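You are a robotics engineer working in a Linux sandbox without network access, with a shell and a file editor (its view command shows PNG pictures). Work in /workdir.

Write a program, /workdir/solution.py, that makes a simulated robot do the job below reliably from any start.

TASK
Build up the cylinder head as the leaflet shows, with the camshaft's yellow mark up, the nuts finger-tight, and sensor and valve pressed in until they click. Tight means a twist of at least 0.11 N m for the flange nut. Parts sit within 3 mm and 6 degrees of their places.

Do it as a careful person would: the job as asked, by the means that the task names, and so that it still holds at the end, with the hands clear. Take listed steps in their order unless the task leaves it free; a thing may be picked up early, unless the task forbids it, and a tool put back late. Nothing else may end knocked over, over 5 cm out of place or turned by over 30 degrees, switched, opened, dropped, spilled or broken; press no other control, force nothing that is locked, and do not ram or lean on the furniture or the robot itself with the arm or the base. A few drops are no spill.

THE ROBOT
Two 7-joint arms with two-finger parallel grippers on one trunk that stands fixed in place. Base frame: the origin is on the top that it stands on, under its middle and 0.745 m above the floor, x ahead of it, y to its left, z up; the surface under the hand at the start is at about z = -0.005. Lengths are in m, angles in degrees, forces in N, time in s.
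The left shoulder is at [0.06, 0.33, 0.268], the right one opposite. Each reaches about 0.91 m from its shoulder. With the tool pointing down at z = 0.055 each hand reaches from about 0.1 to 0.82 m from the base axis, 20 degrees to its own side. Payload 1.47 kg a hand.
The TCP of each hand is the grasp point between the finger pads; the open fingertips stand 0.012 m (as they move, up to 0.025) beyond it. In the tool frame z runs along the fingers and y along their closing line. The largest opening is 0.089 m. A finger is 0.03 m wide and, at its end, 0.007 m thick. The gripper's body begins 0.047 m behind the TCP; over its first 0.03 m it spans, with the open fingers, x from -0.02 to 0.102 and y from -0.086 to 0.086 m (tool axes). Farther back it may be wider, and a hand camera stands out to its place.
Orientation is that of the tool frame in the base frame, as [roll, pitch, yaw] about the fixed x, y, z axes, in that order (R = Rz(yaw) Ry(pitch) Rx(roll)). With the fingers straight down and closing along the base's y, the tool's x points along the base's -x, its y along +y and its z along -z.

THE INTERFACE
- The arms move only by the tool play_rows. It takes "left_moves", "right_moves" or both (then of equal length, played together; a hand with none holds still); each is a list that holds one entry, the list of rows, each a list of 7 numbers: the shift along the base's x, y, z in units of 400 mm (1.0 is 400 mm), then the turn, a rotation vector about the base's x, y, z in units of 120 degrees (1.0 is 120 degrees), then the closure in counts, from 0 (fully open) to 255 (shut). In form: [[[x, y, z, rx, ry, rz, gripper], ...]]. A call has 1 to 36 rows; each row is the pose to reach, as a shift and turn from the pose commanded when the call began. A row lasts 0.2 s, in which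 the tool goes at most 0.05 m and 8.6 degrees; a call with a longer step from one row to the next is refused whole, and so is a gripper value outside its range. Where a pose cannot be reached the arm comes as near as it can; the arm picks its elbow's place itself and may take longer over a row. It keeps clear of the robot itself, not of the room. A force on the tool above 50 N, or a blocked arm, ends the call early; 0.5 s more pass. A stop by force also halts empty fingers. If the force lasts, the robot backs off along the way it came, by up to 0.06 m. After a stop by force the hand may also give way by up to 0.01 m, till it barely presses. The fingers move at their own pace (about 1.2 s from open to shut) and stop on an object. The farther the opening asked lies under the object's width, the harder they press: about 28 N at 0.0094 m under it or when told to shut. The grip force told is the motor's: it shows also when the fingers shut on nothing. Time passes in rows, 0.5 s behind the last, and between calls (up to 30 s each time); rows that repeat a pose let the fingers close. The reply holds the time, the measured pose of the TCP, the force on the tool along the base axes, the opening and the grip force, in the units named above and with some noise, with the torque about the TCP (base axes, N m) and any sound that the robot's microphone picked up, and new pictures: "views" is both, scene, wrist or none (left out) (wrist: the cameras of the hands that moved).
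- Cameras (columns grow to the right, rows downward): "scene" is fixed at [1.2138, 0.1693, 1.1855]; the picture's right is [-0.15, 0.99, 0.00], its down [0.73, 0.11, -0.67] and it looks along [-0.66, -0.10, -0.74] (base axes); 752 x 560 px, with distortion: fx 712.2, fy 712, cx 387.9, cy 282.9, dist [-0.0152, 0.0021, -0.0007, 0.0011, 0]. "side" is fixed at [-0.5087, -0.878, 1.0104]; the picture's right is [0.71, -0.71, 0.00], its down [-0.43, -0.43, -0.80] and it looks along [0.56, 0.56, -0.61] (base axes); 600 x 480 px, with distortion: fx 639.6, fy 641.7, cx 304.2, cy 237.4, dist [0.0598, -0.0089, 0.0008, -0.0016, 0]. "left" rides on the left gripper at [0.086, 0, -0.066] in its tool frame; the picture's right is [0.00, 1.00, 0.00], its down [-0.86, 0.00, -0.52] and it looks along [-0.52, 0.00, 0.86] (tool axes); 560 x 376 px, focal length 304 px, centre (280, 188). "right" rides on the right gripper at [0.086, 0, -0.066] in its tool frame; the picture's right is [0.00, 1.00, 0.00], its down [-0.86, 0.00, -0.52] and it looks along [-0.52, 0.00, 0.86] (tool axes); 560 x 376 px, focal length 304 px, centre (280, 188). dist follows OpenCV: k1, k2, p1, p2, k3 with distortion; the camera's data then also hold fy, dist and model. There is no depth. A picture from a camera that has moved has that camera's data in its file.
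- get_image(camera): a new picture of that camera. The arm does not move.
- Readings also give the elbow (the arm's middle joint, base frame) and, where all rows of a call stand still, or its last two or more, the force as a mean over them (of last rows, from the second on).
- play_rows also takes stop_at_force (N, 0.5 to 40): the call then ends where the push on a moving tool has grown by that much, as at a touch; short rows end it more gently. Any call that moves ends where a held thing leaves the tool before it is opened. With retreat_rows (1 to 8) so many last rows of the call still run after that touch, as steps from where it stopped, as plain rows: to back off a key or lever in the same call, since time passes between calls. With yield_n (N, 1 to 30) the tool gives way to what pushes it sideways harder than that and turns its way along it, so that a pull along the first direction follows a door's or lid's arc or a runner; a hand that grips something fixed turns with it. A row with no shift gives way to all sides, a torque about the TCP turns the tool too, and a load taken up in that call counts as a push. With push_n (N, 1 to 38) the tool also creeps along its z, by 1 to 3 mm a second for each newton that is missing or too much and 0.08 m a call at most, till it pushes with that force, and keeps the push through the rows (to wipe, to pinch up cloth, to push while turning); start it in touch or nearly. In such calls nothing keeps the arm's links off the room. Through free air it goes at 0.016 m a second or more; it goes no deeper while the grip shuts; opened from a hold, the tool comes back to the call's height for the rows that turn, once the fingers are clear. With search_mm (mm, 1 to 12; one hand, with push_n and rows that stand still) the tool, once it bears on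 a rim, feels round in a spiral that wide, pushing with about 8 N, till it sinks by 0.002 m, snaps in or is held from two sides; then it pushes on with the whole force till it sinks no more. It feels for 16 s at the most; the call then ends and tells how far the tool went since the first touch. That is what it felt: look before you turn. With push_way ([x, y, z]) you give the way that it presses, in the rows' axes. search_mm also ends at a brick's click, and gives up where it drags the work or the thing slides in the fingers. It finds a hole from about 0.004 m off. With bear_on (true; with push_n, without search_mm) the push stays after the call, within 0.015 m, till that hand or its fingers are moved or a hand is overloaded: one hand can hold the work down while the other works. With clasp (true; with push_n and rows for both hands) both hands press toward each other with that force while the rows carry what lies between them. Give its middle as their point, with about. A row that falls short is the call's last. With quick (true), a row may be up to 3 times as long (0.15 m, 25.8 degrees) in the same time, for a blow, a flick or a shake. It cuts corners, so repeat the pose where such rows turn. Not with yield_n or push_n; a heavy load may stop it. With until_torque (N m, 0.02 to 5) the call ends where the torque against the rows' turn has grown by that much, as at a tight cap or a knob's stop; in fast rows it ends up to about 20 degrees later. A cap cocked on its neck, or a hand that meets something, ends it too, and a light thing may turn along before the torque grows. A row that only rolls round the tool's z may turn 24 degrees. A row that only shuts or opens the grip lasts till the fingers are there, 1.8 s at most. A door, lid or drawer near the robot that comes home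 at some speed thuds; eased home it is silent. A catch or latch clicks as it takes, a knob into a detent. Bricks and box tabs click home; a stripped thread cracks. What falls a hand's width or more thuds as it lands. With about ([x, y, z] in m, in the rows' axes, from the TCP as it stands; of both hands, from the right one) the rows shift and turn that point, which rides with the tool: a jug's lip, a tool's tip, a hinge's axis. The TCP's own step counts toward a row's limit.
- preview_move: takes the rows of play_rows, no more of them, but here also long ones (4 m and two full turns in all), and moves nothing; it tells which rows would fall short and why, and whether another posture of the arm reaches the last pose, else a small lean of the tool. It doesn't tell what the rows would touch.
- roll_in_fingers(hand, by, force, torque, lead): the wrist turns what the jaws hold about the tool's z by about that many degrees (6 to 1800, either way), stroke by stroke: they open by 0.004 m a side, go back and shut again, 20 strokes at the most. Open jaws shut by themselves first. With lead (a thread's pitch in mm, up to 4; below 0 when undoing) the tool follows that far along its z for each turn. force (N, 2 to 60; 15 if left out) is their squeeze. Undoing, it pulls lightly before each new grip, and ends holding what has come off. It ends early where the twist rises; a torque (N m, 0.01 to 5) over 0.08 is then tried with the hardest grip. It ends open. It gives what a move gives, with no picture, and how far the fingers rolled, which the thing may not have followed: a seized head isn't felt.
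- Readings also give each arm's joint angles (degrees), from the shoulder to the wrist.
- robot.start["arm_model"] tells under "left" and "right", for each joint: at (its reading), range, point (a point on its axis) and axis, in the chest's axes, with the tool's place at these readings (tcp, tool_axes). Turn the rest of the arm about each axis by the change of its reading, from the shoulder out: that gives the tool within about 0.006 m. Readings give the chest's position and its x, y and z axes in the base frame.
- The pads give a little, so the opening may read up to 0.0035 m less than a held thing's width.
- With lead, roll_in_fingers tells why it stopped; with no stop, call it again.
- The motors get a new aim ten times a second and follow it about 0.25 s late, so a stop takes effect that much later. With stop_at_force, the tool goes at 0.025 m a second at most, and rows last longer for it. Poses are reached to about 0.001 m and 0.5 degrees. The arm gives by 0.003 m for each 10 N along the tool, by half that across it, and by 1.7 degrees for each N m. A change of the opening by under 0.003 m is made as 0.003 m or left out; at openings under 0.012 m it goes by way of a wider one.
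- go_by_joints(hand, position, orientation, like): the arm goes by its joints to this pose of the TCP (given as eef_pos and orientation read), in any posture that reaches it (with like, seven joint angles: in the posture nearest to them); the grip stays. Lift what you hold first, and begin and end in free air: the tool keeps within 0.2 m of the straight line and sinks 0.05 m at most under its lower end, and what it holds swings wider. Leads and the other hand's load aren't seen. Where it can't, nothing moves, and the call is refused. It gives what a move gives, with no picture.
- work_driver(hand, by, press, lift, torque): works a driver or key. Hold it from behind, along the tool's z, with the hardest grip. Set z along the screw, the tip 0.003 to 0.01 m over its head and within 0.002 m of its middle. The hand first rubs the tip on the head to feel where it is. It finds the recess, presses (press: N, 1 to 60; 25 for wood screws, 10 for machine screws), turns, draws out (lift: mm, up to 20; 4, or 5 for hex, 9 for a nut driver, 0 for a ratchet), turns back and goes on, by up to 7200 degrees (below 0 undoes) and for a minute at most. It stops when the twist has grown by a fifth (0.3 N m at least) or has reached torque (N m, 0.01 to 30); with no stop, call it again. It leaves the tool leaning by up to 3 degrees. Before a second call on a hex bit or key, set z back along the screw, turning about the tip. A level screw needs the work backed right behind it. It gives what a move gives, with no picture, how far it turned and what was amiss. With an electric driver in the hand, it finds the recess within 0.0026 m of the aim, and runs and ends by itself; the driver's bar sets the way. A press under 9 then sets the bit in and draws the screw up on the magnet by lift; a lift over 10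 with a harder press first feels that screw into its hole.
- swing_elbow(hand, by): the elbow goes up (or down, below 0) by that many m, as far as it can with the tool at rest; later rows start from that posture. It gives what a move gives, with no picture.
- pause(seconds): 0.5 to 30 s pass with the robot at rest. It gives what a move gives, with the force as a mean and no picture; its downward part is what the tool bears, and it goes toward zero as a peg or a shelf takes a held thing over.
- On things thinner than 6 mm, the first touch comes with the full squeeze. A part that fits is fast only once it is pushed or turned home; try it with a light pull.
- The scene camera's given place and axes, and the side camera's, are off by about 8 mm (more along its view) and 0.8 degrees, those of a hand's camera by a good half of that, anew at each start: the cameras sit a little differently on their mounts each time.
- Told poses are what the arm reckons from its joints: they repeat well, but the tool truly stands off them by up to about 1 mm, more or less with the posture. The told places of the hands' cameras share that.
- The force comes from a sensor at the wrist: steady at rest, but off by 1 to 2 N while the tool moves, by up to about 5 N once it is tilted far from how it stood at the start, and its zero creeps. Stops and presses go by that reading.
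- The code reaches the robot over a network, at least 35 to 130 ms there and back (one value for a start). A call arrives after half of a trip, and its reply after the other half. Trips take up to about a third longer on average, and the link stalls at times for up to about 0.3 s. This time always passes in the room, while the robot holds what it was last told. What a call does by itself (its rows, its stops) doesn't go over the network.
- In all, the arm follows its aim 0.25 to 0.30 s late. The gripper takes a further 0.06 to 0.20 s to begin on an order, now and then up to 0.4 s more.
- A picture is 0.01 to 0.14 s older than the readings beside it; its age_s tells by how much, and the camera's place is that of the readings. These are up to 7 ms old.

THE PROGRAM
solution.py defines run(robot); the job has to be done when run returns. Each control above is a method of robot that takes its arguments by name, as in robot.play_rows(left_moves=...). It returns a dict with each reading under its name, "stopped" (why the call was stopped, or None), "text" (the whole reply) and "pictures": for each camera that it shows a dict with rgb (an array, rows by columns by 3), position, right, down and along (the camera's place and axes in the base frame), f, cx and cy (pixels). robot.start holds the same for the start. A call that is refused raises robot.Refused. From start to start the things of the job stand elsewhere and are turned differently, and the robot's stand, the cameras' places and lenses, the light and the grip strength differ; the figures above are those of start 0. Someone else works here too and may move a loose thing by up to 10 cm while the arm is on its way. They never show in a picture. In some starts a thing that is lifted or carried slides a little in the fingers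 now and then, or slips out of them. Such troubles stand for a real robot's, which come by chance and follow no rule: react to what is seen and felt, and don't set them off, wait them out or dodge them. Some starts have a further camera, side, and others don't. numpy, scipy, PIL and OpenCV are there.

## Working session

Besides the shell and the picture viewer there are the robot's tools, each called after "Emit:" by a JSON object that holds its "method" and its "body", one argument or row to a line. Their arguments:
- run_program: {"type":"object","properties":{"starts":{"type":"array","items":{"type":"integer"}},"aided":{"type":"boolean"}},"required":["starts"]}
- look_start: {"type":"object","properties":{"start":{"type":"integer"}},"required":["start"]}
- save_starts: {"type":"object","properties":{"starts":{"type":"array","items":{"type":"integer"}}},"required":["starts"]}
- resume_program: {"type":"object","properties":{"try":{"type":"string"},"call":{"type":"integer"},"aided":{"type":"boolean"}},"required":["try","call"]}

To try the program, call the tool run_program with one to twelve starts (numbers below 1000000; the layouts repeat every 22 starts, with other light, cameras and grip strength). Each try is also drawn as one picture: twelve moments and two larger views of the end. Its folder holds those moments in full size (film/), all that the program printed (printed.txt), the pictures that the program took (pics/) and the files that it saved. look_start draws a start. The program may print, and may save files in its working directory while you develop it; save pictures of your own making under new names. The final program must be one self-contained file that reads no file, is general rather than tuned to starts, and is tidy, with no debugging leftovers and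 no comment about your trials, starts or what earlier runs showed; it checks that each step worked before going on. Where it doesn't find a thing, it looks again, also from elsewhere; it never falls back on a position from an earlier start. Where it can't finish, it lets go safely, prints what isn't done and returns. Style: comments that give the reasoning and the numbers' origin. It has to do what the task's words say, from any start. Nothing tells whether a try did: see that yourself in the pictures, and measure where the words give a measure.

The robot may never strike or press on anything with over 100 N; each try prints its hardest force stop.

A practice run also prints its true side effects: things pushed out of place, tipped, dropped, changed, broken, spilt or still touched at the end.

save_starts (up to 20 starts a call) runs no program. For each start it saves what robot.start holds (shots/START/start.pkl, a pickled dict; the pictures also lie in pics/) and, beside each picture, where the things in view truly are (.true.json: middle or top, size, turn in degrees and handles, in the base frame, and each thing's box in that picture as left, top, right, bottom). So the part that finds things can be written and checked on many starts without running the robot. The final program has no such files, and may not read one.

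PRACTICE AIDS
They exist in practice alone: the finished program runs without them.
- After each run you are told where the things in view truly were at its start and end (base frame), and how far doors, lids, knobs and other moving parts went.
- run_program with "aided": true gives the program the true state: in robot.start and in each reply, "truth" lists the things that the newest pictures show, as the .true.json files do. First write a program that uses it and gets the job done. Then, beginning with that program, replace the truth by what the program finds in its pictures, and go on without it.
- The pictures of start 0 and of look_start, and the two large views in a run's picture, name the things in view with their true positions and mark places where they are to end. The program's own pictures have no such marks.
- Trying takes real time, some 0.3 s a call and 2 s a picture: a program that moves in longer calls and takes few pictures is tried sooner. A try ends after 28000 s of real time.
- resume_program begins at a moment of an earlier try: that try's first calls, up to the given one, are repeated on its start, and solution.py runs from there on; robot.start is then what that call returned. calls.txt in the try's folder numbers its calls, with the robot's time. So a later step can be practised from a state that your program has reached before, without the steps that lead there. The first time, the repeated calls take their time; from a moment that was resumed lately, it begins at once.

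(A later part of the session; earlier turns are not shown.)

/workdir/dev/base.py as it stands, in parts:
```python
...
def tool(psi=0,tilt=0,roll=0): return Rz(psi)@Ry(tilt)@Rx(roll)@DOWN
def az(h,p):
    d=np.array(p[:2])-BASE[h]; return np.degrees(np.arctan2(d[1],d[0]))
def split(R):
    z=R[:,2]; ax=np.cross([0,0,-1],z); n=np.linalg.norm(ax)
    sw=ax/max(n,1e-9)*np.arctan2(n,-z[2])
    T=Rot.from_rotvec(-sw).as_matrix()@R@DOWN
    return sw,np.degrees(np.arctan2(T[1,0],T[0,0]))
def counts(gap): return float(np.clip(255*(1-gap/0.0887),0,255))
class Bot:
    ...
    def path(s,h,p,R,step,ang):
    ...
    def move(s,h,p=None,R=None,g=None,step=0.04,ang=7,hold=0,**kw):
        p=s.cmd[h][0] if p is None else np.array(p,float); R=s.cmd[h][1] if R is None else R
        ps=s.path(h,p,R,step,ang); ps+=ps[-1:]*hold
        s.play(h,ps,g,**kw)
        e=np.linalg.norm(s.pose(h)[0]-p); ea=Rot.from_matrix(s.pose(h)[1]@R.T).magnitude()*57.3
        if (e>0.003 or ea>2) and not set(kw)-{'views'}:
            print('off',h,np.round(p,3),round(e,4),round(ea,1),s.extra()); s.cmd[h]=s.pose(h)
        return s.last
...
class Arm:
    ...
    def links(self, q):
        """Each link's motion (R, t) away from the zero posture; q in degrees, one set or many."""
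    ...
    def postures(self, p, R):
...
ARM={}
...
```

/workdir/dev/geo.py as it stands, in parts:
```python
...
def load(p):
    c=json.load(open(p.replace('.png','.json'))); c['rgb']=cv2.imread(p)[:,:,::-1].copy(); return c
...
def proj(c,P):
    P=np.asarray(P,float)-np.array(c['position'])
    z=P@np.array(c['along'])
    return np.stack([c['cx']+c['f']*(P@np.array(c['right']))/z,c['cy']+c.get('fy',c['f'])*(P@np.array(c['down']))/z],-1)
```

View /workdir/v/m.png

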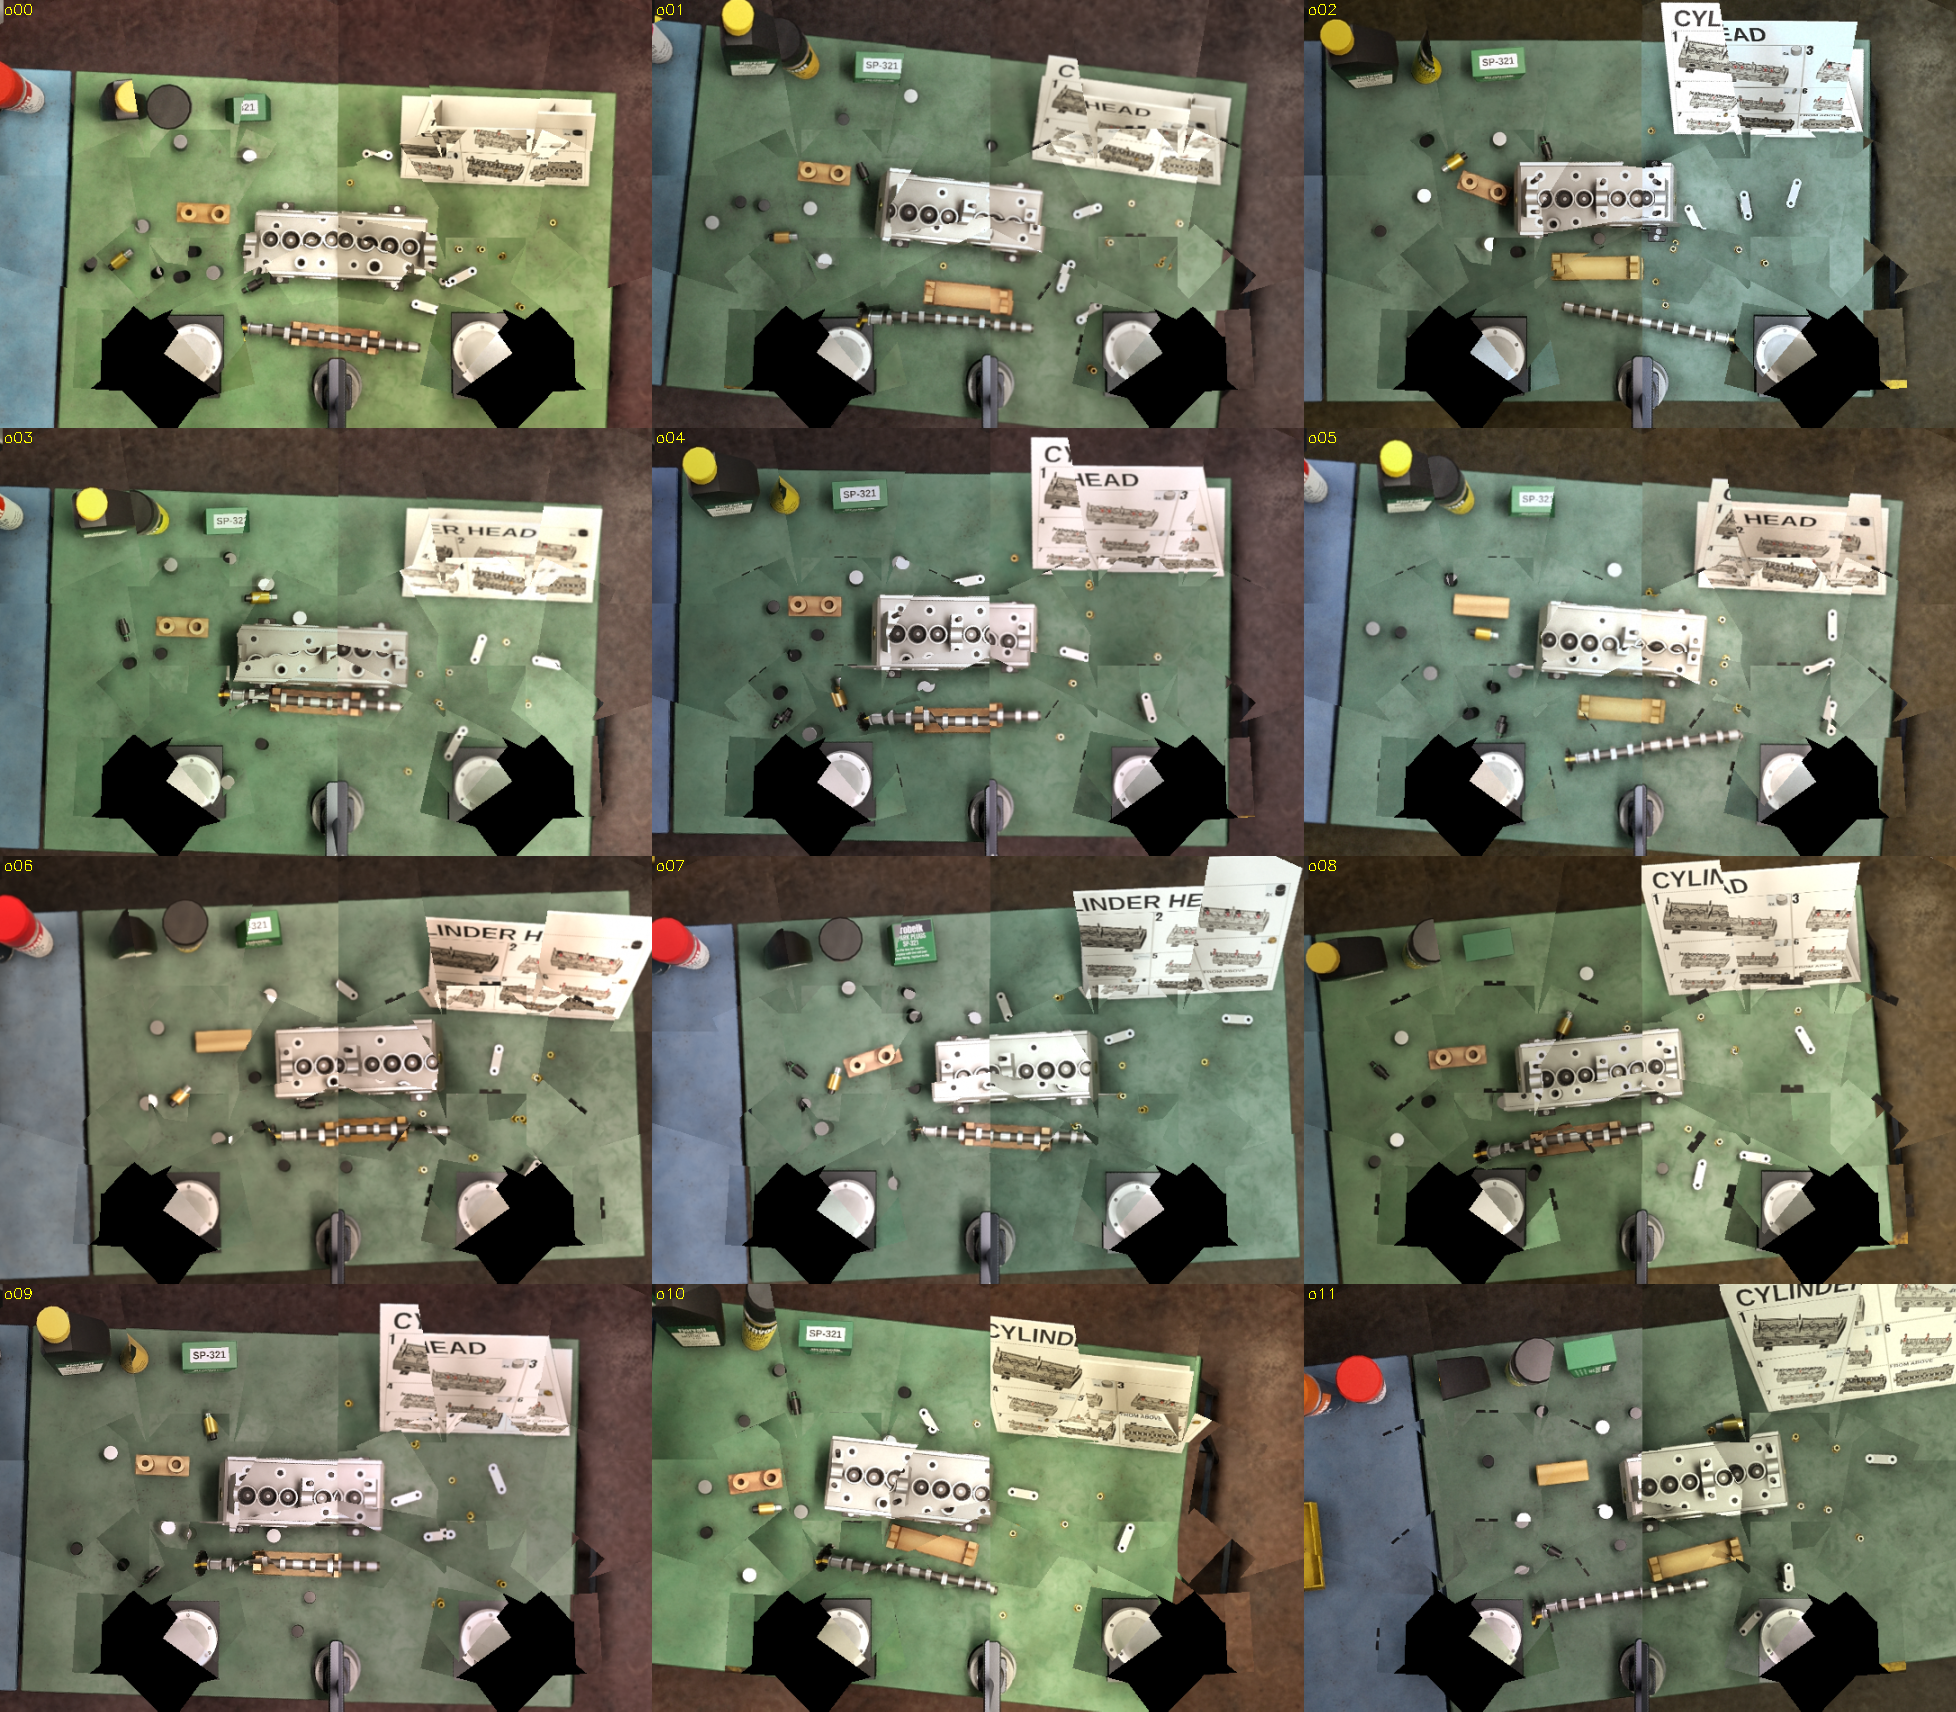

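View /workdir/v/m2.png

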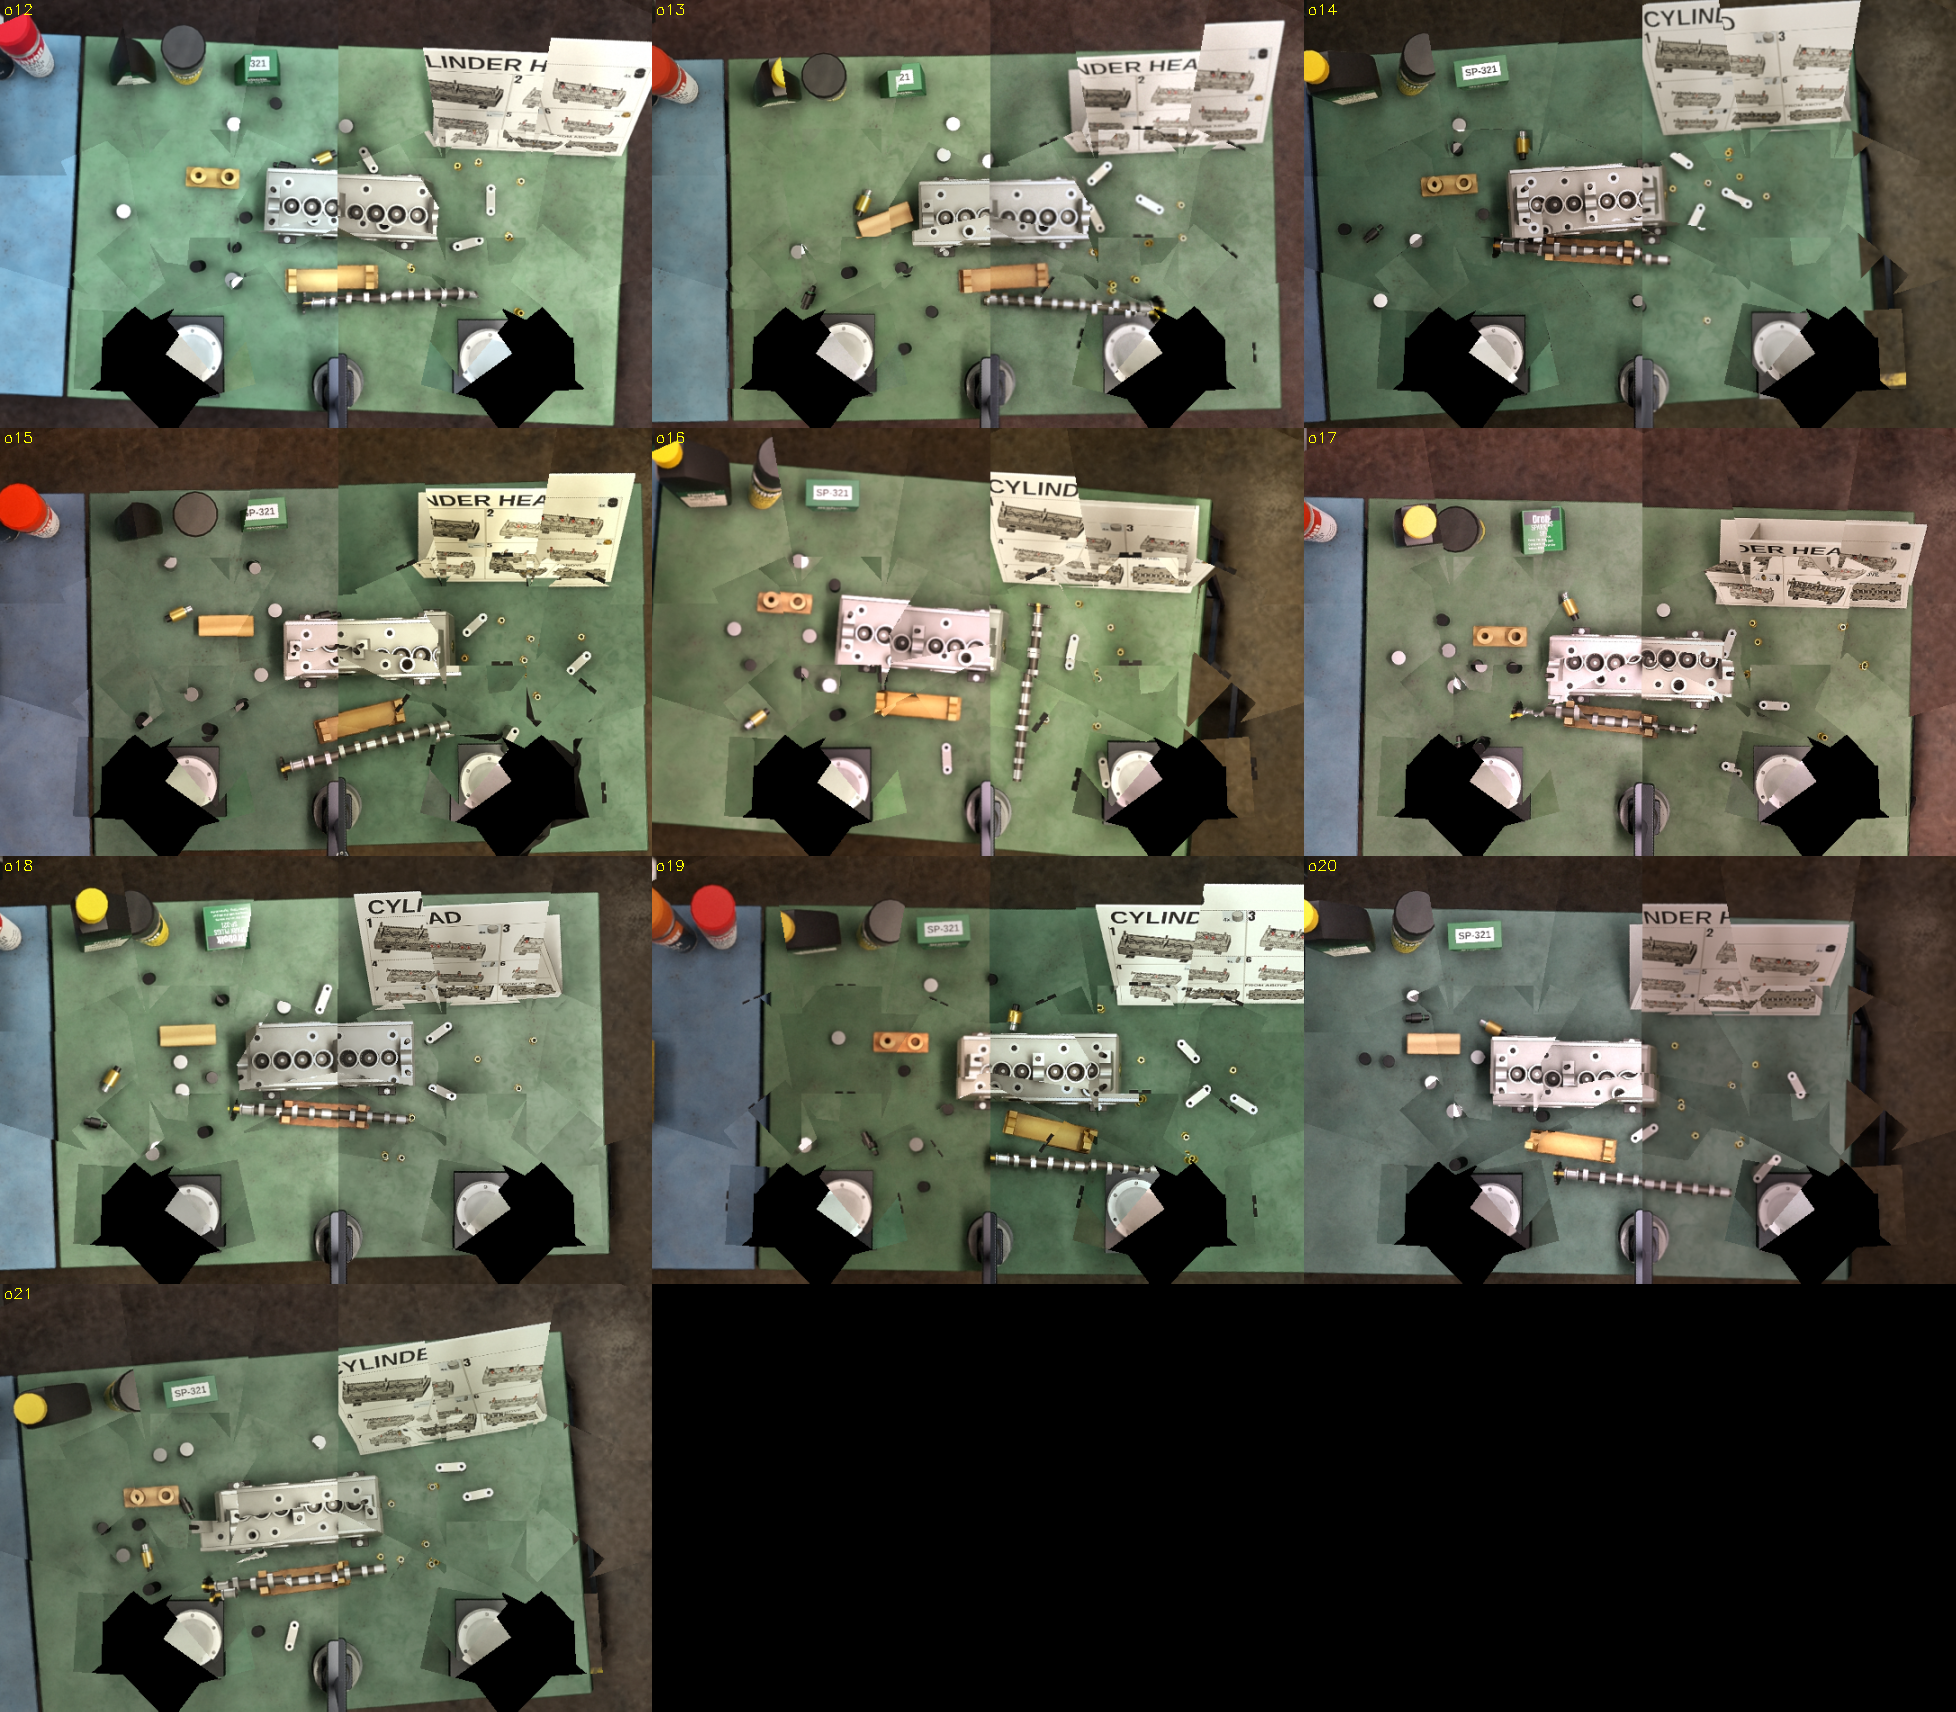

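```bash
cd /workdir
python - <<'E'
import cv2,numpy as np
a=cv2.imread('/workdir/shots/3/pics/000_scene.png'); b=cv2.imread('/workdir/shots/16/pics/000_scene.png');c=cv2.imread('/workdir/shots/17/pics/000_scene.png');d=cv2.imread('/workdir/shots/0/pics/000_scene.png')
cv2.imwrite('/workdir/v/m.png',np.vstack([np.hstack([a,b]),np.hstack([c,d])]))
E
```

```text
(no output)
```

View /workdir/v/m.png

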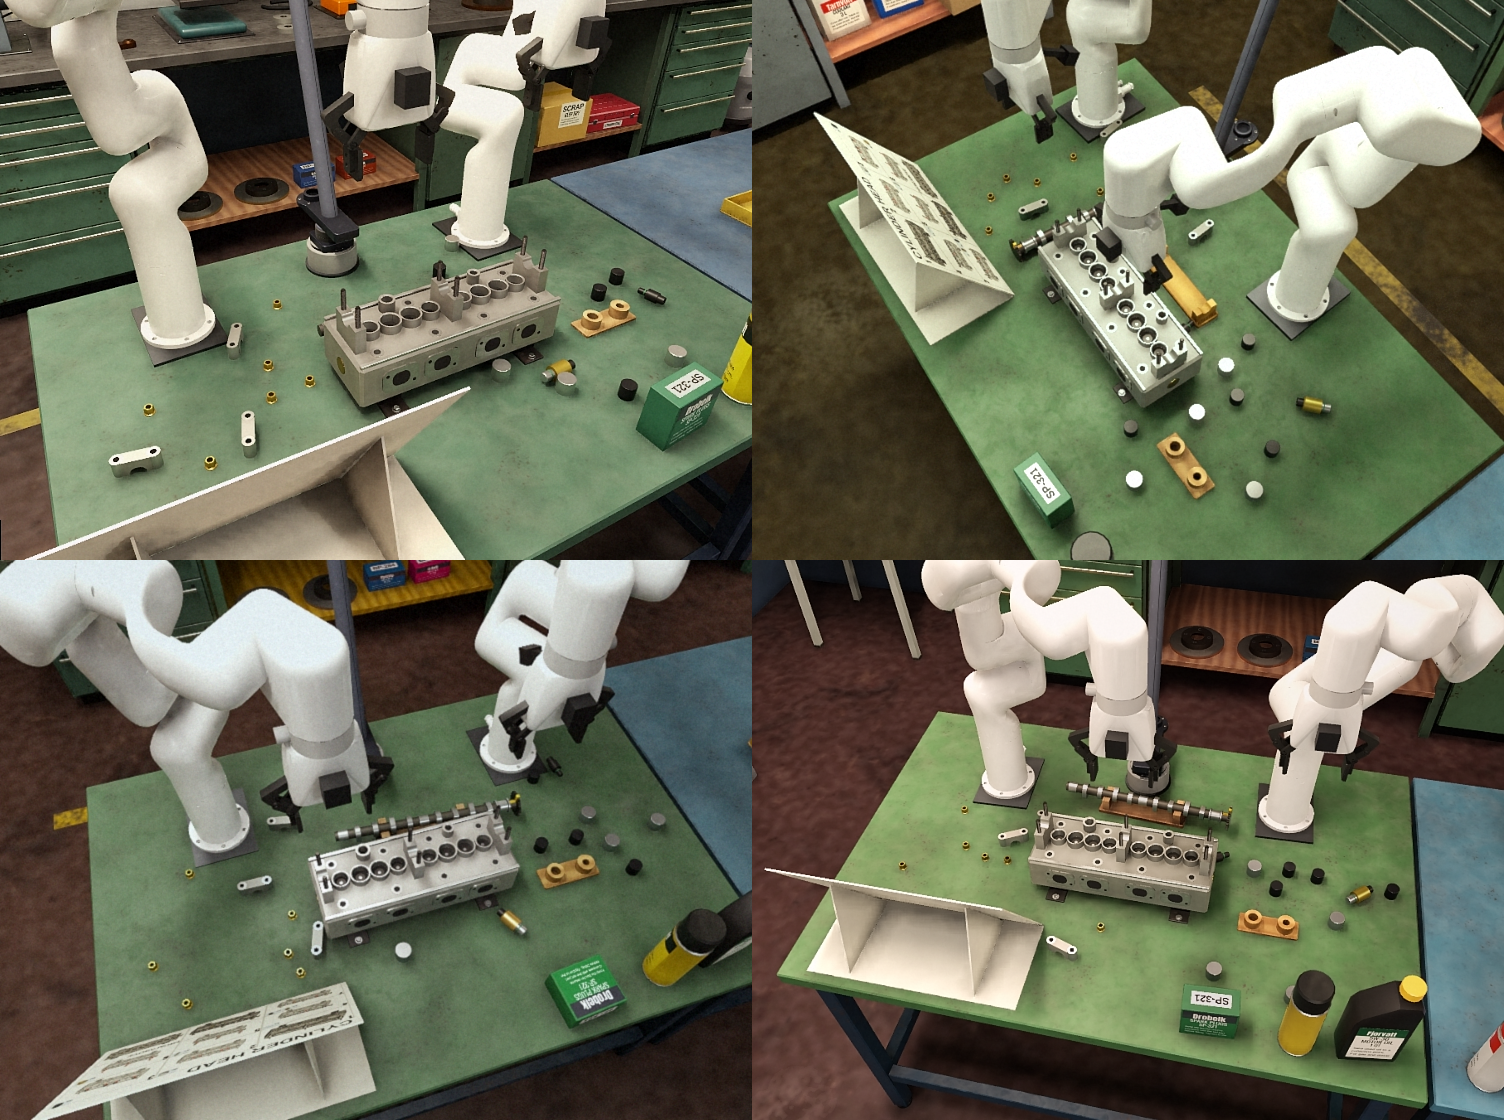

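```bash
cd /workdir && cat > dev/x15.py <<'E'
def go2(b,h,p,R):
    if h not in ARM: ARM[h]=Arm(b.r.start,h)
    q=ARM[h].postures(np.array(p,float),R)
    a=az(h,p)*(1 if h=='right' else -1)
    cost=abs(q[:,0]-a)+abs(q[:,2])+0.3*abs(q[:,4])+3*np.maximum(0,20-abs(q[:,5]))+3*np.maximum(0,q[:,3]-165)+3*np.maximum(0,abs(q[:,6])-150)
    like=q[cost.argmin()]
    b.last=b.r.go_by_joints(hand=h,position=[float(x) for x in p],orientation=[float(x) for x in Rot.from_matrix(R).as_euler('xyz',degrees=True)],like=[float(x) for x in like])
    b.cmd[h]=(np.array(p,float),R)
def pv(b,h,p,R,gap=.045):
    p0,R0=b.cmd[h]
    rv=Rot.from_matrix(R@R0.T).as_rotvec(degrees=True)
    r=b.r.preview_move(**{h+'_moves':[[[float(x) for x in [*((np.array(p)-p0)/.4),*(rv/120),counts(gap)]]]]})
    return r
def run(robot):
    import time
    b=Bot(robot)
    for h,s in (('left',1),('right',-1)):
        b.move(h,[*b.cmd[h][0][:2],.40],g=125)
        go2(b,h,[.16,.61*s,.42],tool(180+70*s))
    for h in ('left','right'):
        go2(b,h,[.3,.2,.3],tool(180))
        for psi in range(0,360,30):
            for tilt in (-45,-20,0,20,45,65):
                t=time.time(); r=pv(b,h,[.073,.246,.012]-tool(psi,tilt)[:,2]*.015,tool(psi,tilt))
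                print(h,psi,tilt,round(time.time()-t,1),r['text'].replace('\n',' | '))
        go2(b,h,[.16,.61*(1 if h=='left' else -1),.42],tool(180+70*(1 if h=='left' else -1)))
E
cat dev/base.py dev/x15.py > solution.py
```

```text
(no output)
```

Emit:
{"method": "run_program", "body": {
  "starts": [3],
  "aided": true
}}

```text
start 3: the program ran to its end; ended at 29 s after 152 calls; force stops 0; side effects: none; picture: runs/021_start3/film.png
truly, at the start (base frame, m): exhaust tappet middle [0.332, 0.46, 0.008], turned 111.0 degrees; inlet tappet middle [0.434, 0.089, 0.008], turned 177.0 degrees; inlet tappet middle [0.55, 0.368, 0.008], turned -46.0 degrees; exhaust tappet middle [0.147, 0.163, 0.008], turned 32.0 degrees; exhaust tappet middle [0.567, 0.236, 0.008], turned -116.0 degrees; inlet tappet middle [0.509, 0.16, 0.008], turned 80.0 degrees; inlet tappet middle [0.073, 0.246, 0.008], turned 109.0 degrees; exhaust tappet middle [0.354, 0.389, 0.008], turned -59.0 degrees; camshaft middle [0.242, 0.055, 0.034], turned -94.0 degrees; bearing cap middle [0.362, -0.311, 0.008], turned 71.0 degrees; bearing cap middle [0.334, -0.462, 0.008], turned -12.0 degrees; bearing cap middle [0.155, -0.259, 0.008], turned 62.0 degrees; flange nut middle [0.085, -0.155, 0.001], turned 10.0 degrees; flange nut middle [0.237, -0.424, 0.001], turned -54.0 degrees; flange nut middle [0.231, -0.231, 0.001], turned 177.0 degrees; flange nut middle [0.302, -0.253, 0.001], turned -108.0 degrees
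truly, at the end (base frame, m): exhaust tappet middle [0.332, 0.46, 0.008], turned 111.0 degrees; inlet tappet middle [0.434, 0.089, 0.008], turned 177.0 degrees; inlet tappet middle [0.55, 0.368, 0.008], turned -46.0 degrees; exhaust tappet middle [0.147, 0.163, 0.008], turned 32.0 degrees; exhaust tappet middle [0.567, 0.236, 0.008], turned -116.0 degrees; inlet tappet middle [0.509, 0.16, 0.008], turned 80.0 degrees; inlet tappet middle [0.073, 0.246, 0.008], turned 109.0 degrees; exhaust tappet middle [0.354, 0.389, 0.008], turned -59.0 degrees; camshaft middle [0.242, 0.055, 0.034], turned -94.0 degrees; bearing cap middle [0.362, -0.311, 0.008], turned 71.0 degrees; bearing cap middle [0.334, -0.462, 0.008], turned -12.0 degrees; bearing cap middle [0.155, -0.259, 0.008], turned 62.0 degrees; flange nut middle [0.085, -0.155, 0.001], turned 10.0 degrees; flange nut middle [0.237, -0.424, 0.001], turned -54.0 degrees; flange nut middle [0.231, -0.231, 0.001], turned 177.0 degrees; flange nut middle [0.302, -0.253, 0.001], turned -108.0 degrees
d fall short: row 1 (row 1: the arm would meet the other arm; short by 0.245 m and 67.0 degrees; another posture of the arm reaches the last pose)
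right 270 65 0.2 right hand would fall short: row 1 (row 1: the arm would meet the other arm; short by 0.241 m and 71.0 degrees; no clear posture reaches the last pose from here; it does with the tool turned by [0.0, 6.0, 14.0] degrees about the base axes)
right 300 -45 0.2 right hand would fall short: row 1 (row 1: the arm would meet the other arm; short by 0.259 m and 88.0 degrees; no clear posture reaches the last pose from here)
right 300 -20 0.2 right hand would fall short: row 1 (row 1: the arm would meet the other arm; short by 0.257 m and 86.0 degrees; no clear posture reaches the last pose from here)
right 300 0 0.2 right hand would fall short: row 1 (row 1: the arm would meet the other arm; short by 0.253 m and 84.0 degrees; no clear posture reaches the last pose from here)
right 300 20 0.2 right hand would fall short: row 1 (row 1: the arm would meet the other arm; short by 0.247 m and 84.0 degrees; no clear posture reaches the last pose from here)
right 300 45 0.2 right hand would fall short: row 1 (row 1: the arm would meet the other arm; short by 0.128 m and 45.0 degrees; another posture of the arm reaches the last pose)
right 300 65 0.3 every row is in reach
right 330 -45 0.3 right hand would fall short: row 1 (row 1: the arm would meet the other arm; short by 0.272 m and 112.0 degrees; no clear posture reaches the last pose from here)
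right 330 -20 0.3 right hand would fall short: row 1 (row 1: the arm would meet the other arm; short by 0.265 m and 110.0 degrees; no clear posture reaches the last pose from here)
right 330 0 0.3 right hand would fall short: row 1 (row 1: the arm would meet the other arm; short by 0.258 m and 108.0 degrees; no clear posture reaches the last pose from here)
right 330 20 0.3 right hand would fall short: row 1 (row 1: the arm would meet the other arm; short by 0.244 m and 103.0 degrees; no clear posture reaches the last pose from here)
right 330 45 0.3 right hand would fall short: row 1 (row 1: the arm would meet the other arm; short by 0.139 m and 60.0 degrees; no clear posture reaches the last pose from here)
right 330 65 0.3 right hand would fall short: row 1 (row 1: the arm would meet the robot's body; short by 0.047 m and 20.0 degrees; no clear posture reaches the last pose from here; it does with the tool turned by [3.0, 23.0, 19.0] degrees about the base axes)
```

```bash
cd /workdir && python - <<'E'
import re
T={}
for l in open('runs/021_start3/printed.txt'):
    w=l.split()
    if w[0] in('left','right'):
        c='OK ' if 'every row' in l else 'alt' if 'another posture' in l else 'ln ' if 'it does with' in l else ' . '
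        T.setdefault((w[0],w[1]),[]).append(c)
print('tilts -45,-20,0,20,45,65')
for k,v in T.items(): print(k[0].ljust(6),k[1].rjust(4),' '.join(v))
E
grep -o "row 1: [^;]*" runs/021_start3/printed.txt | sort | uniq -c
```

```text
tilts -45,-20,0,20,45,65
left      0  .   .   .   .   .   . 
left     30  .   .   .   .   .   . 
left     60 alt  .   .   .   .   . 
left     90 OK  ln  ln   .   .   . 
left    120 alt  .   .   .   .   . 
left    150  .   .   .   .   .   . 
left    180  .   .   .   .   .   . 
left    210  .   .   .   .   .   . 
left    240  .   .   .   .  alt ln 
left    270  .   .   .  ln  alt OK 
left    300  .   .   .   .  OK  alt
left    330  .   .   .   .   .  ln 
right     0  .   .   .   .   .   . 
right    30  .   .   .   .   .   . 
right    60 ln   .   .   .   .   . 
right    90 OK  ln  ln   .   .   . 
right   120 alt  .   .   .   .   . 
right   150  .   .   .   .   .   . 
right   180  .   .   .   .   .   . 
right   210  .   .   .   .   .   . 
right   240  .   .   .   .  alt ln 
right   270  .   .   .  ln  alt ln 
right   300  .   .   .   .  alt OK 
right   330  .   .   .   .   .  ln 
     15 row 1: joint 2, 4 at its end (1 is at the shoulder)
      4 row 1: joint 4 at its end (1 is at the shoulder)
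      3 row 1: joint 4, 7 at its end (1 is at the shoulder)
      1 row 1: the arm is stretched
     63 row 1: the arm would meet the other arm
     53 row 1: the arm would meet the robot's body
```

```bash
cd /workdir && python - <<'E'
s=open('dev/x15.py').read()
s=s[:s.index('def run')]+'''def run(robot):
    b=Bot(robot); rng=np.random.default_rng(int(robot.start['pictures']['scene']['rgb'].sum())); out=[]
    for h,s in (('left',1),('right',-1)):
        b.move(h,[*b.cmd[h][0][:2],.40],g=125)
        go2(b,h,[.16,.61*s,.42],tool(180+70*s))
    for h,s in (('left',1),('right',-1)):
        go2(b,h,[.33,.15*s,.3],tool(180))
        for k in range(600):
            c=[(.06,.33*s),(.06,.33*s),(.06,-.33*s),(0,0)][k%4]
            r=rng.uniform(.075,.24); a=rng.uniform(-1.7,1.7)
            p=np.array([c[0]+r*np.cos(a),c[1]+r*np.sin(a),rng.choice([.025,.025,rng.uniform(.03,.2)])])
            while 1:
                R=tool(rng.uniform(0,360),rng.uniform(-50,65),rng.choice([0,0,rng.uniform(-25,25)]))
                if R[:2,2]@[np.cos(a),np.sin(a)]>(.15-r)*5-.1: break
            t=pv(b,h,p,R)['text']
            out.append((h,p,R,t,b.last['left_joint angles'],b.last['right_joint angles']))
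        go2(b,h,[.16,.61*s,.42],tool(180+70*s))
    pickle.dump(out,open('pv.pkl','wb'))
'''
open('dev/x16.py','w').write(s)
E
cat dev/base.py dev/x16.py > solution.py; python - <<'E'
import pickle,numpy as np
exec(open('/workdir/dev/base.py').read())
st=pickle.load(open('/workdir/shots/0/start.pkl','rb'))
print([k for k in st])
for h in ('left','right'):
    a=Arm(st,h); print(h); print(np.c_[a.point,a.axis]); print(a.tcp,a.axes)
E
```

```text
['stopped', 'text', 'time', 'left_eef_pos', 'left_orientation', 'left_ft_force', 'left_torque', 'left_finger_gap', 'left_grip_force', 'left_joint angles', 'left_elbow', 'right_eef_pos', 'right_orientation', 'right_ft_force', 'right_torque', 'right_finger_gap', 'right_grip_force', 'right_joint angles', 'right_elbow', 'chest position', 'chest axes', 'pictures', 'arm_model']
left
[[ 0.0601  0.3301  0.268   0.      0.     -1.    ]
 [ 0.0601  0.3301  0.268   0.0001  1.     -0.    ]
 [ 0.0601  0.3301  0.561   0.     -0.     -1.    ]
 [ 0.1125  0.3301  0.561   0.0001  1.      0.    ]
 [ 0.035   0.3301  0.9036  0.0001 -0.     -1.    ]
 [ 0.035   0.3301  0.9036  0.0002  1.     -0.    ]
 [-0.0411  0.3302  1.0006  0.0001  0.     -1.    ]]
[-0.0411  0.3302  1.1504] [[-1.     -0.0002 -0.0001]
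 [ 0.0002 -1.     -0.    ]
 [-0.0001 -0.      1.    ]]
right
[[ 0.0599 -0.3299  0.268   0.      0.      1.    ]
 [ 0.0599 -0.3299  0.268   0.0002  1.      0.    ]
 [ 0.06   -0.3299  0.561   0.     -0.      1.    ]
 [ 0.1124 -0.3299  0.561   0.0001  1.     -0.    ]
 [ 0.0349 -0.3299  0.9036  0.     -0.      1.    ]
 [ 0.0349 -0.3299  0.9036  0.0002  1.     -0.    ]
 [-0.0411 -0.3298  1.0006  0.      0.0001  1.    ]]
[-0.0411 -0.3297  1.1504] [[-1.     -0.      0.    ]
 [ 0.     -1.      0.0001]
 [ 0.      0.0001  1.    ]]
```

Emit:
{"method": "run_program", "body": {
  "starts": [3,4,5]
}}

```text
start 3: the program ran to its end; ended at 74 s after 1208 calls; force stops 0; side effects: none; picture: runs/022_start3/film.png
truly, at the start (base frame, m): exhaust tappet middle [0.332, 0.46, 0.008], turned 111.0 degrees; inlet tappet middle [0.434, 0.089, 0.008], turned 177.0 degrees; inlet tappet middle [0.55, 0.368, 0.008], turned -46.0 degrees; exhaust tappet middle [0.147, 0.163, 0.008], turned 32.0 degrees; exhaust tappet middle [0.567, 0.236, 0.008], turned -116.0 degrees; inlet tappet middle [0.509, 0.16, 0.008], turned 80.0 degrees; inlet tappet middle [0.073, 0.246, 0.008], turned 109.0 degrees; exhaust tappet middle [0.354, 0.389, 0.008], turned -59.0 degrees; camshaft middle [0.242, 0.055, 0.034], turned -94.0 degrees; bearing cap middle [0.362, -0.311, 0.008], turned 71.0 degrees; bearing cap middle [0.334, -0.462, 0.008], turned -12.0 degrees; bearing cap middle [0.155, -0.259, 0.008], turned 62.0 degrees; flange nut middle [0.085, -0.155, 0.001], turned 10.0 degrees; flange nut middle [0.237, -0.424, 0.001], turned -54.0 degrees; flange nut middle [0.231, -0.231, 0.001], turned 177.0 degrees; flange nut middle [0.302, -0.253, 0.001], turned -108.0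 degrees
truly, at the end (base frame, m): exhaust tappet middle [0.332, 0.46, 0.008], turned 111.0 degrees; inlet tappet middle [0.434, 0.089, 0.008], turned 177.0 degrees; inlet tappet middle [0.55, 0.368, 0.008], turned -46.0 degrees; exhaust tappet middle [0.147, 0.163, 0.008], turned 32.0 degrees; exhaust tappet middle [0.567, 0.236, 0.008], turned -116.0 degrees; inlet tappet middle [0.509, 0.16, 0.008], turned 80.0 degrees; inlet tappet middle [0.073, 0.246, 0.008], turned 109.0 degrees; exhaust tappet middle [0.354, 0.389, 0.008], turned -59.0 degrees; camshaft middle [0.242, 0.055, 0.034], turned -94.0 degrees; bearing cap middle [0.362, -0.311, 0.008], turned 71.0 degrees; bearing cap middle [0.334, -0.462, 0.008], turned -12.0 degrees; bearing cap middle [0.155, -0.259, 0.008], turned 62.0 degrees; flange nut middle [0.085, -0.155, 0.001], turned 10.0 degrees; flange nut middle [0.237, -0.424, 0.001], turned -54.0 degrees; flange nut middle [0.231, -0.231, 0.001], turned 177.0 degrees; flange nut middle [0.302, -0.253, 0.001], turned -108.0 degrees

start 4: the program ran to its end; ended at 178 s after 1208 calls; force stops 0; side effects: none; picture: runs/022_start4/film.png
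truly, at the start (base frame, m): exhaust tappet middle [0.443, 0.486, 0.01], turned -101.0 degrees; inlet tappet middle [0.281, 0.142, 0.01], turned 2.0 degrees; inlet tappet middle [0.184, 0.388, 0.01], turned -166.0 degrees; exhaust tappet middle [0.342, 0.438, 0.01], turned -62.0 degrees; exhaust tappet middle [0.26, 0.47, 0.01], turned -146.0 degrees; inlet tappet middle [0.551, 0.205, 0.01], turned -151.0 degrees; inlet tappet middle [0.51, 0.304, 0.01], turned -61.0 degrees; exhaust tappet middle [0.387, 0.387, 0.01], turned 160.0 degrees; camshaft middle [0.205, 0.082, 0.037], turned -90.0 degrees; bearing cap middle [0.512, 0.055, 0.01], turned 11.0 degrees; bearing cap middle [0.353, -0.18, 0.01], turned -16.0 degrees; bearing cap middle [0.231, -0.355, 0.01], turned -74.0 degrees; flange nut middle [0.338, -0.367, 0.003], turned 109.0 degrees; flange nut middle [0.156, -0.161, 0.003], turned -81.0 degrees; flange nut middle [0.433, -0.214, 0.003], turned 35.0 degrees; flange nut middle [0.498, -0.213, 0.003], turned 160.0 degrees
truly, at the end (base frame, m): exhaust tappet middle [0.443, 0.486, 0.01], turned -101.0 degrees; inlet tappet middle [0.281, 0.142, 0.01], turned 2.0 degrees; inlet tappet middle [0.184, 0.388, 0.01], turned -166.0 degrees; exhaust tappet middle [0.342, 0.438, 0.01], turned -62.0 degrees; exhaust tappet middle [0.26, 0.47, 0.01], turned -146.0 degrees; inlet tappet middle [0.551, 0.205, 0.01], turned -151.0 degrees; inlet tappet middle [0.51, 0.304, 0.01], turned -61.0 degrees; exhaust tappet middle [0.387, 0.387, 0.01], turned 160.0 degrees; camshaft middle [0.205, 0.082, 0.037], turned -90.0 degrees; bearing cap middle [0.512, 0.055, 0.01], turned 11.0 degrees; bearing cap middle [0.353, -0.18, 0.01], turned -16.0 degrees; bearing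 cap middle [0.231, -0.355, 0.01], turned -74.0 degrees; flange nut middle [0.338, -0.367, 0.003], turned 109.0 degrees; flange nut middle [0.156, -0.161, 0.003], turned -81.0 degrees; flange nut middle [0.433, -0.214, 0.003], turned 35.0 degrees; flange nut middle [0.498, -0.213, 0.003], turned 160.0 degrees

start 5: the program ran to its end; ended at 151 s after 1208 calls; force stops 0; side effects: none; picture: runs/022_start5/film.png
truly, at the start (base frame, m): exhaust tappet middle [0.515, 0.429, 0.007], turned -71.0 degrees; inlet tappet middle [0.402, 0.6, 0.007], turned 8.0 degrees; inlet tappet middle [0.538, 0.064, 0.007], turned 19.0 degrees; exhaust tappet middle [0.275, 0.33, 0.007], turned 112.0 degrees; exhaust tappet middle [0.218, 0.378, 0.007], turned -161.0 degrees; inlet tappet middle [0.307, 0.471, 0.007], turned -100.0 degrees; inlet tappet middle [0.313, 0.275, 0.007], turned -111.0 degrees; exhaust tappet middle [0.394, 0.539, 0.007], turned -175.0 degrees; camshaft middle [0.145, -0.028, 0.019], turned -82.0 degrees; bearing cap middle [0.213, -0.42, 0.008], turned 77.0 degrees; bearing cap middle [0.318, -0.398, 0.008], turned 25.0 degrees; bearing cap middle [0.409, -0.424, 0.008], turned -89.0 degrees; flange nut middle [0.482, -0.021, 0.0], turned -170.0 degrees; flange nut middle [0.333, -0.186, 0.0], turned -10.0 degrees; flange nut middle [0.421, -0.175, 0.0], turned -104.0 degrees; flange nut middle [0.23, -0.22, 0.0], turned 24.0 degrees
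truly, at the end (base frame, m): exhaust tappet middle [0.515, 0.429, 0.007], turned -71.0 degrees; inlet tappet middle [0.402, 0.6, 0.007], turned 8.0 degrees; inlet tappet middle [0.538, 0.064, 0.007], turned 19.0 degrees; exhaust tappet middle [0.275, 0.33, 0.007], turned 112.0 degrees; exhaust tappet middle [0.218, 0.378, 0.007], turned -161.0 degrees; inlet tappet middle [0.307, 0.471, 0.007], turned -100.0 degrees; inlet tappet middle [0.313, 0.275, 0.007], turned -111.0 degrees; exhaust tappet middle [0.394, 0.539, 0.007], turned -175.0 degrees; camshaft middle [0.145, -0.028, 0.019], turned -82.0 degrees; bearing cap middle [0.213, -0.42, 0.008], turned 77.0 degrees; bearing cap middle [0.318, -0.398, 0.008], turned 25.0 degrees; bearing cap middle [0.409, -0.424, 0.008], turned -89.0 degrees; flange nut middle [0.482, -0.021, 0.0], turned -170.0 degrees; flange nut middle [0.333, -0.186, 0.0], turned -10.0 degrees; flange nut middle [0.421, -0.175, 0.0], turned -104.0 degrees; flange nut middle [0.23, -0.22, 0.0], turned 24.0 degrees
```

```bash
cd /workdir && cat > dev/body.py <<'E'
exec(open('/workdir/dev/base.py').read())
# link index, from, to (mm, zero posture, relative to the shoulder), radius
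LINKS=[(0,(0,0,0),(0,20,0),52),
 (1,(0,60,0),(0,75,70),45),(1,(0,75,70),(0,0,150),42),(2,(0,0,150),(0,0,230),45),(2,(0,0,230),(52,0,293),45),
 (3,(52,-70,293),(0,-75,360),42),(3,(0,-75,360),(-25,0,430),40),(4,(-25,0,430),(-25,0,500),42),(4,(-25,0,500),(-25,55,580),28),(4,(-25,55,580),(-25,50,636),35),
 (5,(-25,0,636),(-101,0,636),42),(5,(-101,0,636),(-101,0,720),42)]
def spheres(arm,q,LINKS=LINKS):
    L=arm.links(q); out=[];rr=[]
    for k,a,b,r in LINKS:
        P=np.linspace(a,b,4)/1000+arm.point[1]
        R,t=L[k]; out.append(P@R.T+t); rr+=[r/1000]*4
    return np.concatenate(out),np.array(rr)
if __name__=='__main__':
    import sys; sys.path.insert(0,'dev'); from geo import *
    ims=[]
    for s,cam in ((16,'scene'),(17,'scene'),(0,'side'),(3,'scene'),(3,'side'),(0,'scene')):
        st=pickle.load(open(f'shots/{s}/start.pkl','rb')); c=st['pictures'][cam]; im=c['rgb'][:,:,::-1].copy()
        for h in ('left','right'):
            P,r=spheres(Arm(st,h),np.array(st[h+'_joint angles']))
            uv=proj(c,P); z=(P-c['position'])@np.array(c['along'])
            for k,(u,rr) in enumerate(zip(uv,r*c['f']/z)): cv2.circle(im,tuple(map(int,u)),int(rr),[(0,0,255),(255,0,0),(0,200,0)][LINKS[k//4][0]%3],1)
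        ims.append(cv2.resize(im,(640,480)))
    cv2.imwrite('v/m.png',np.vstack([np.hstack(ims[:3]),np.hstack(ims[3:])]))
E
python dev/body.py
```

```text
(no output)
```

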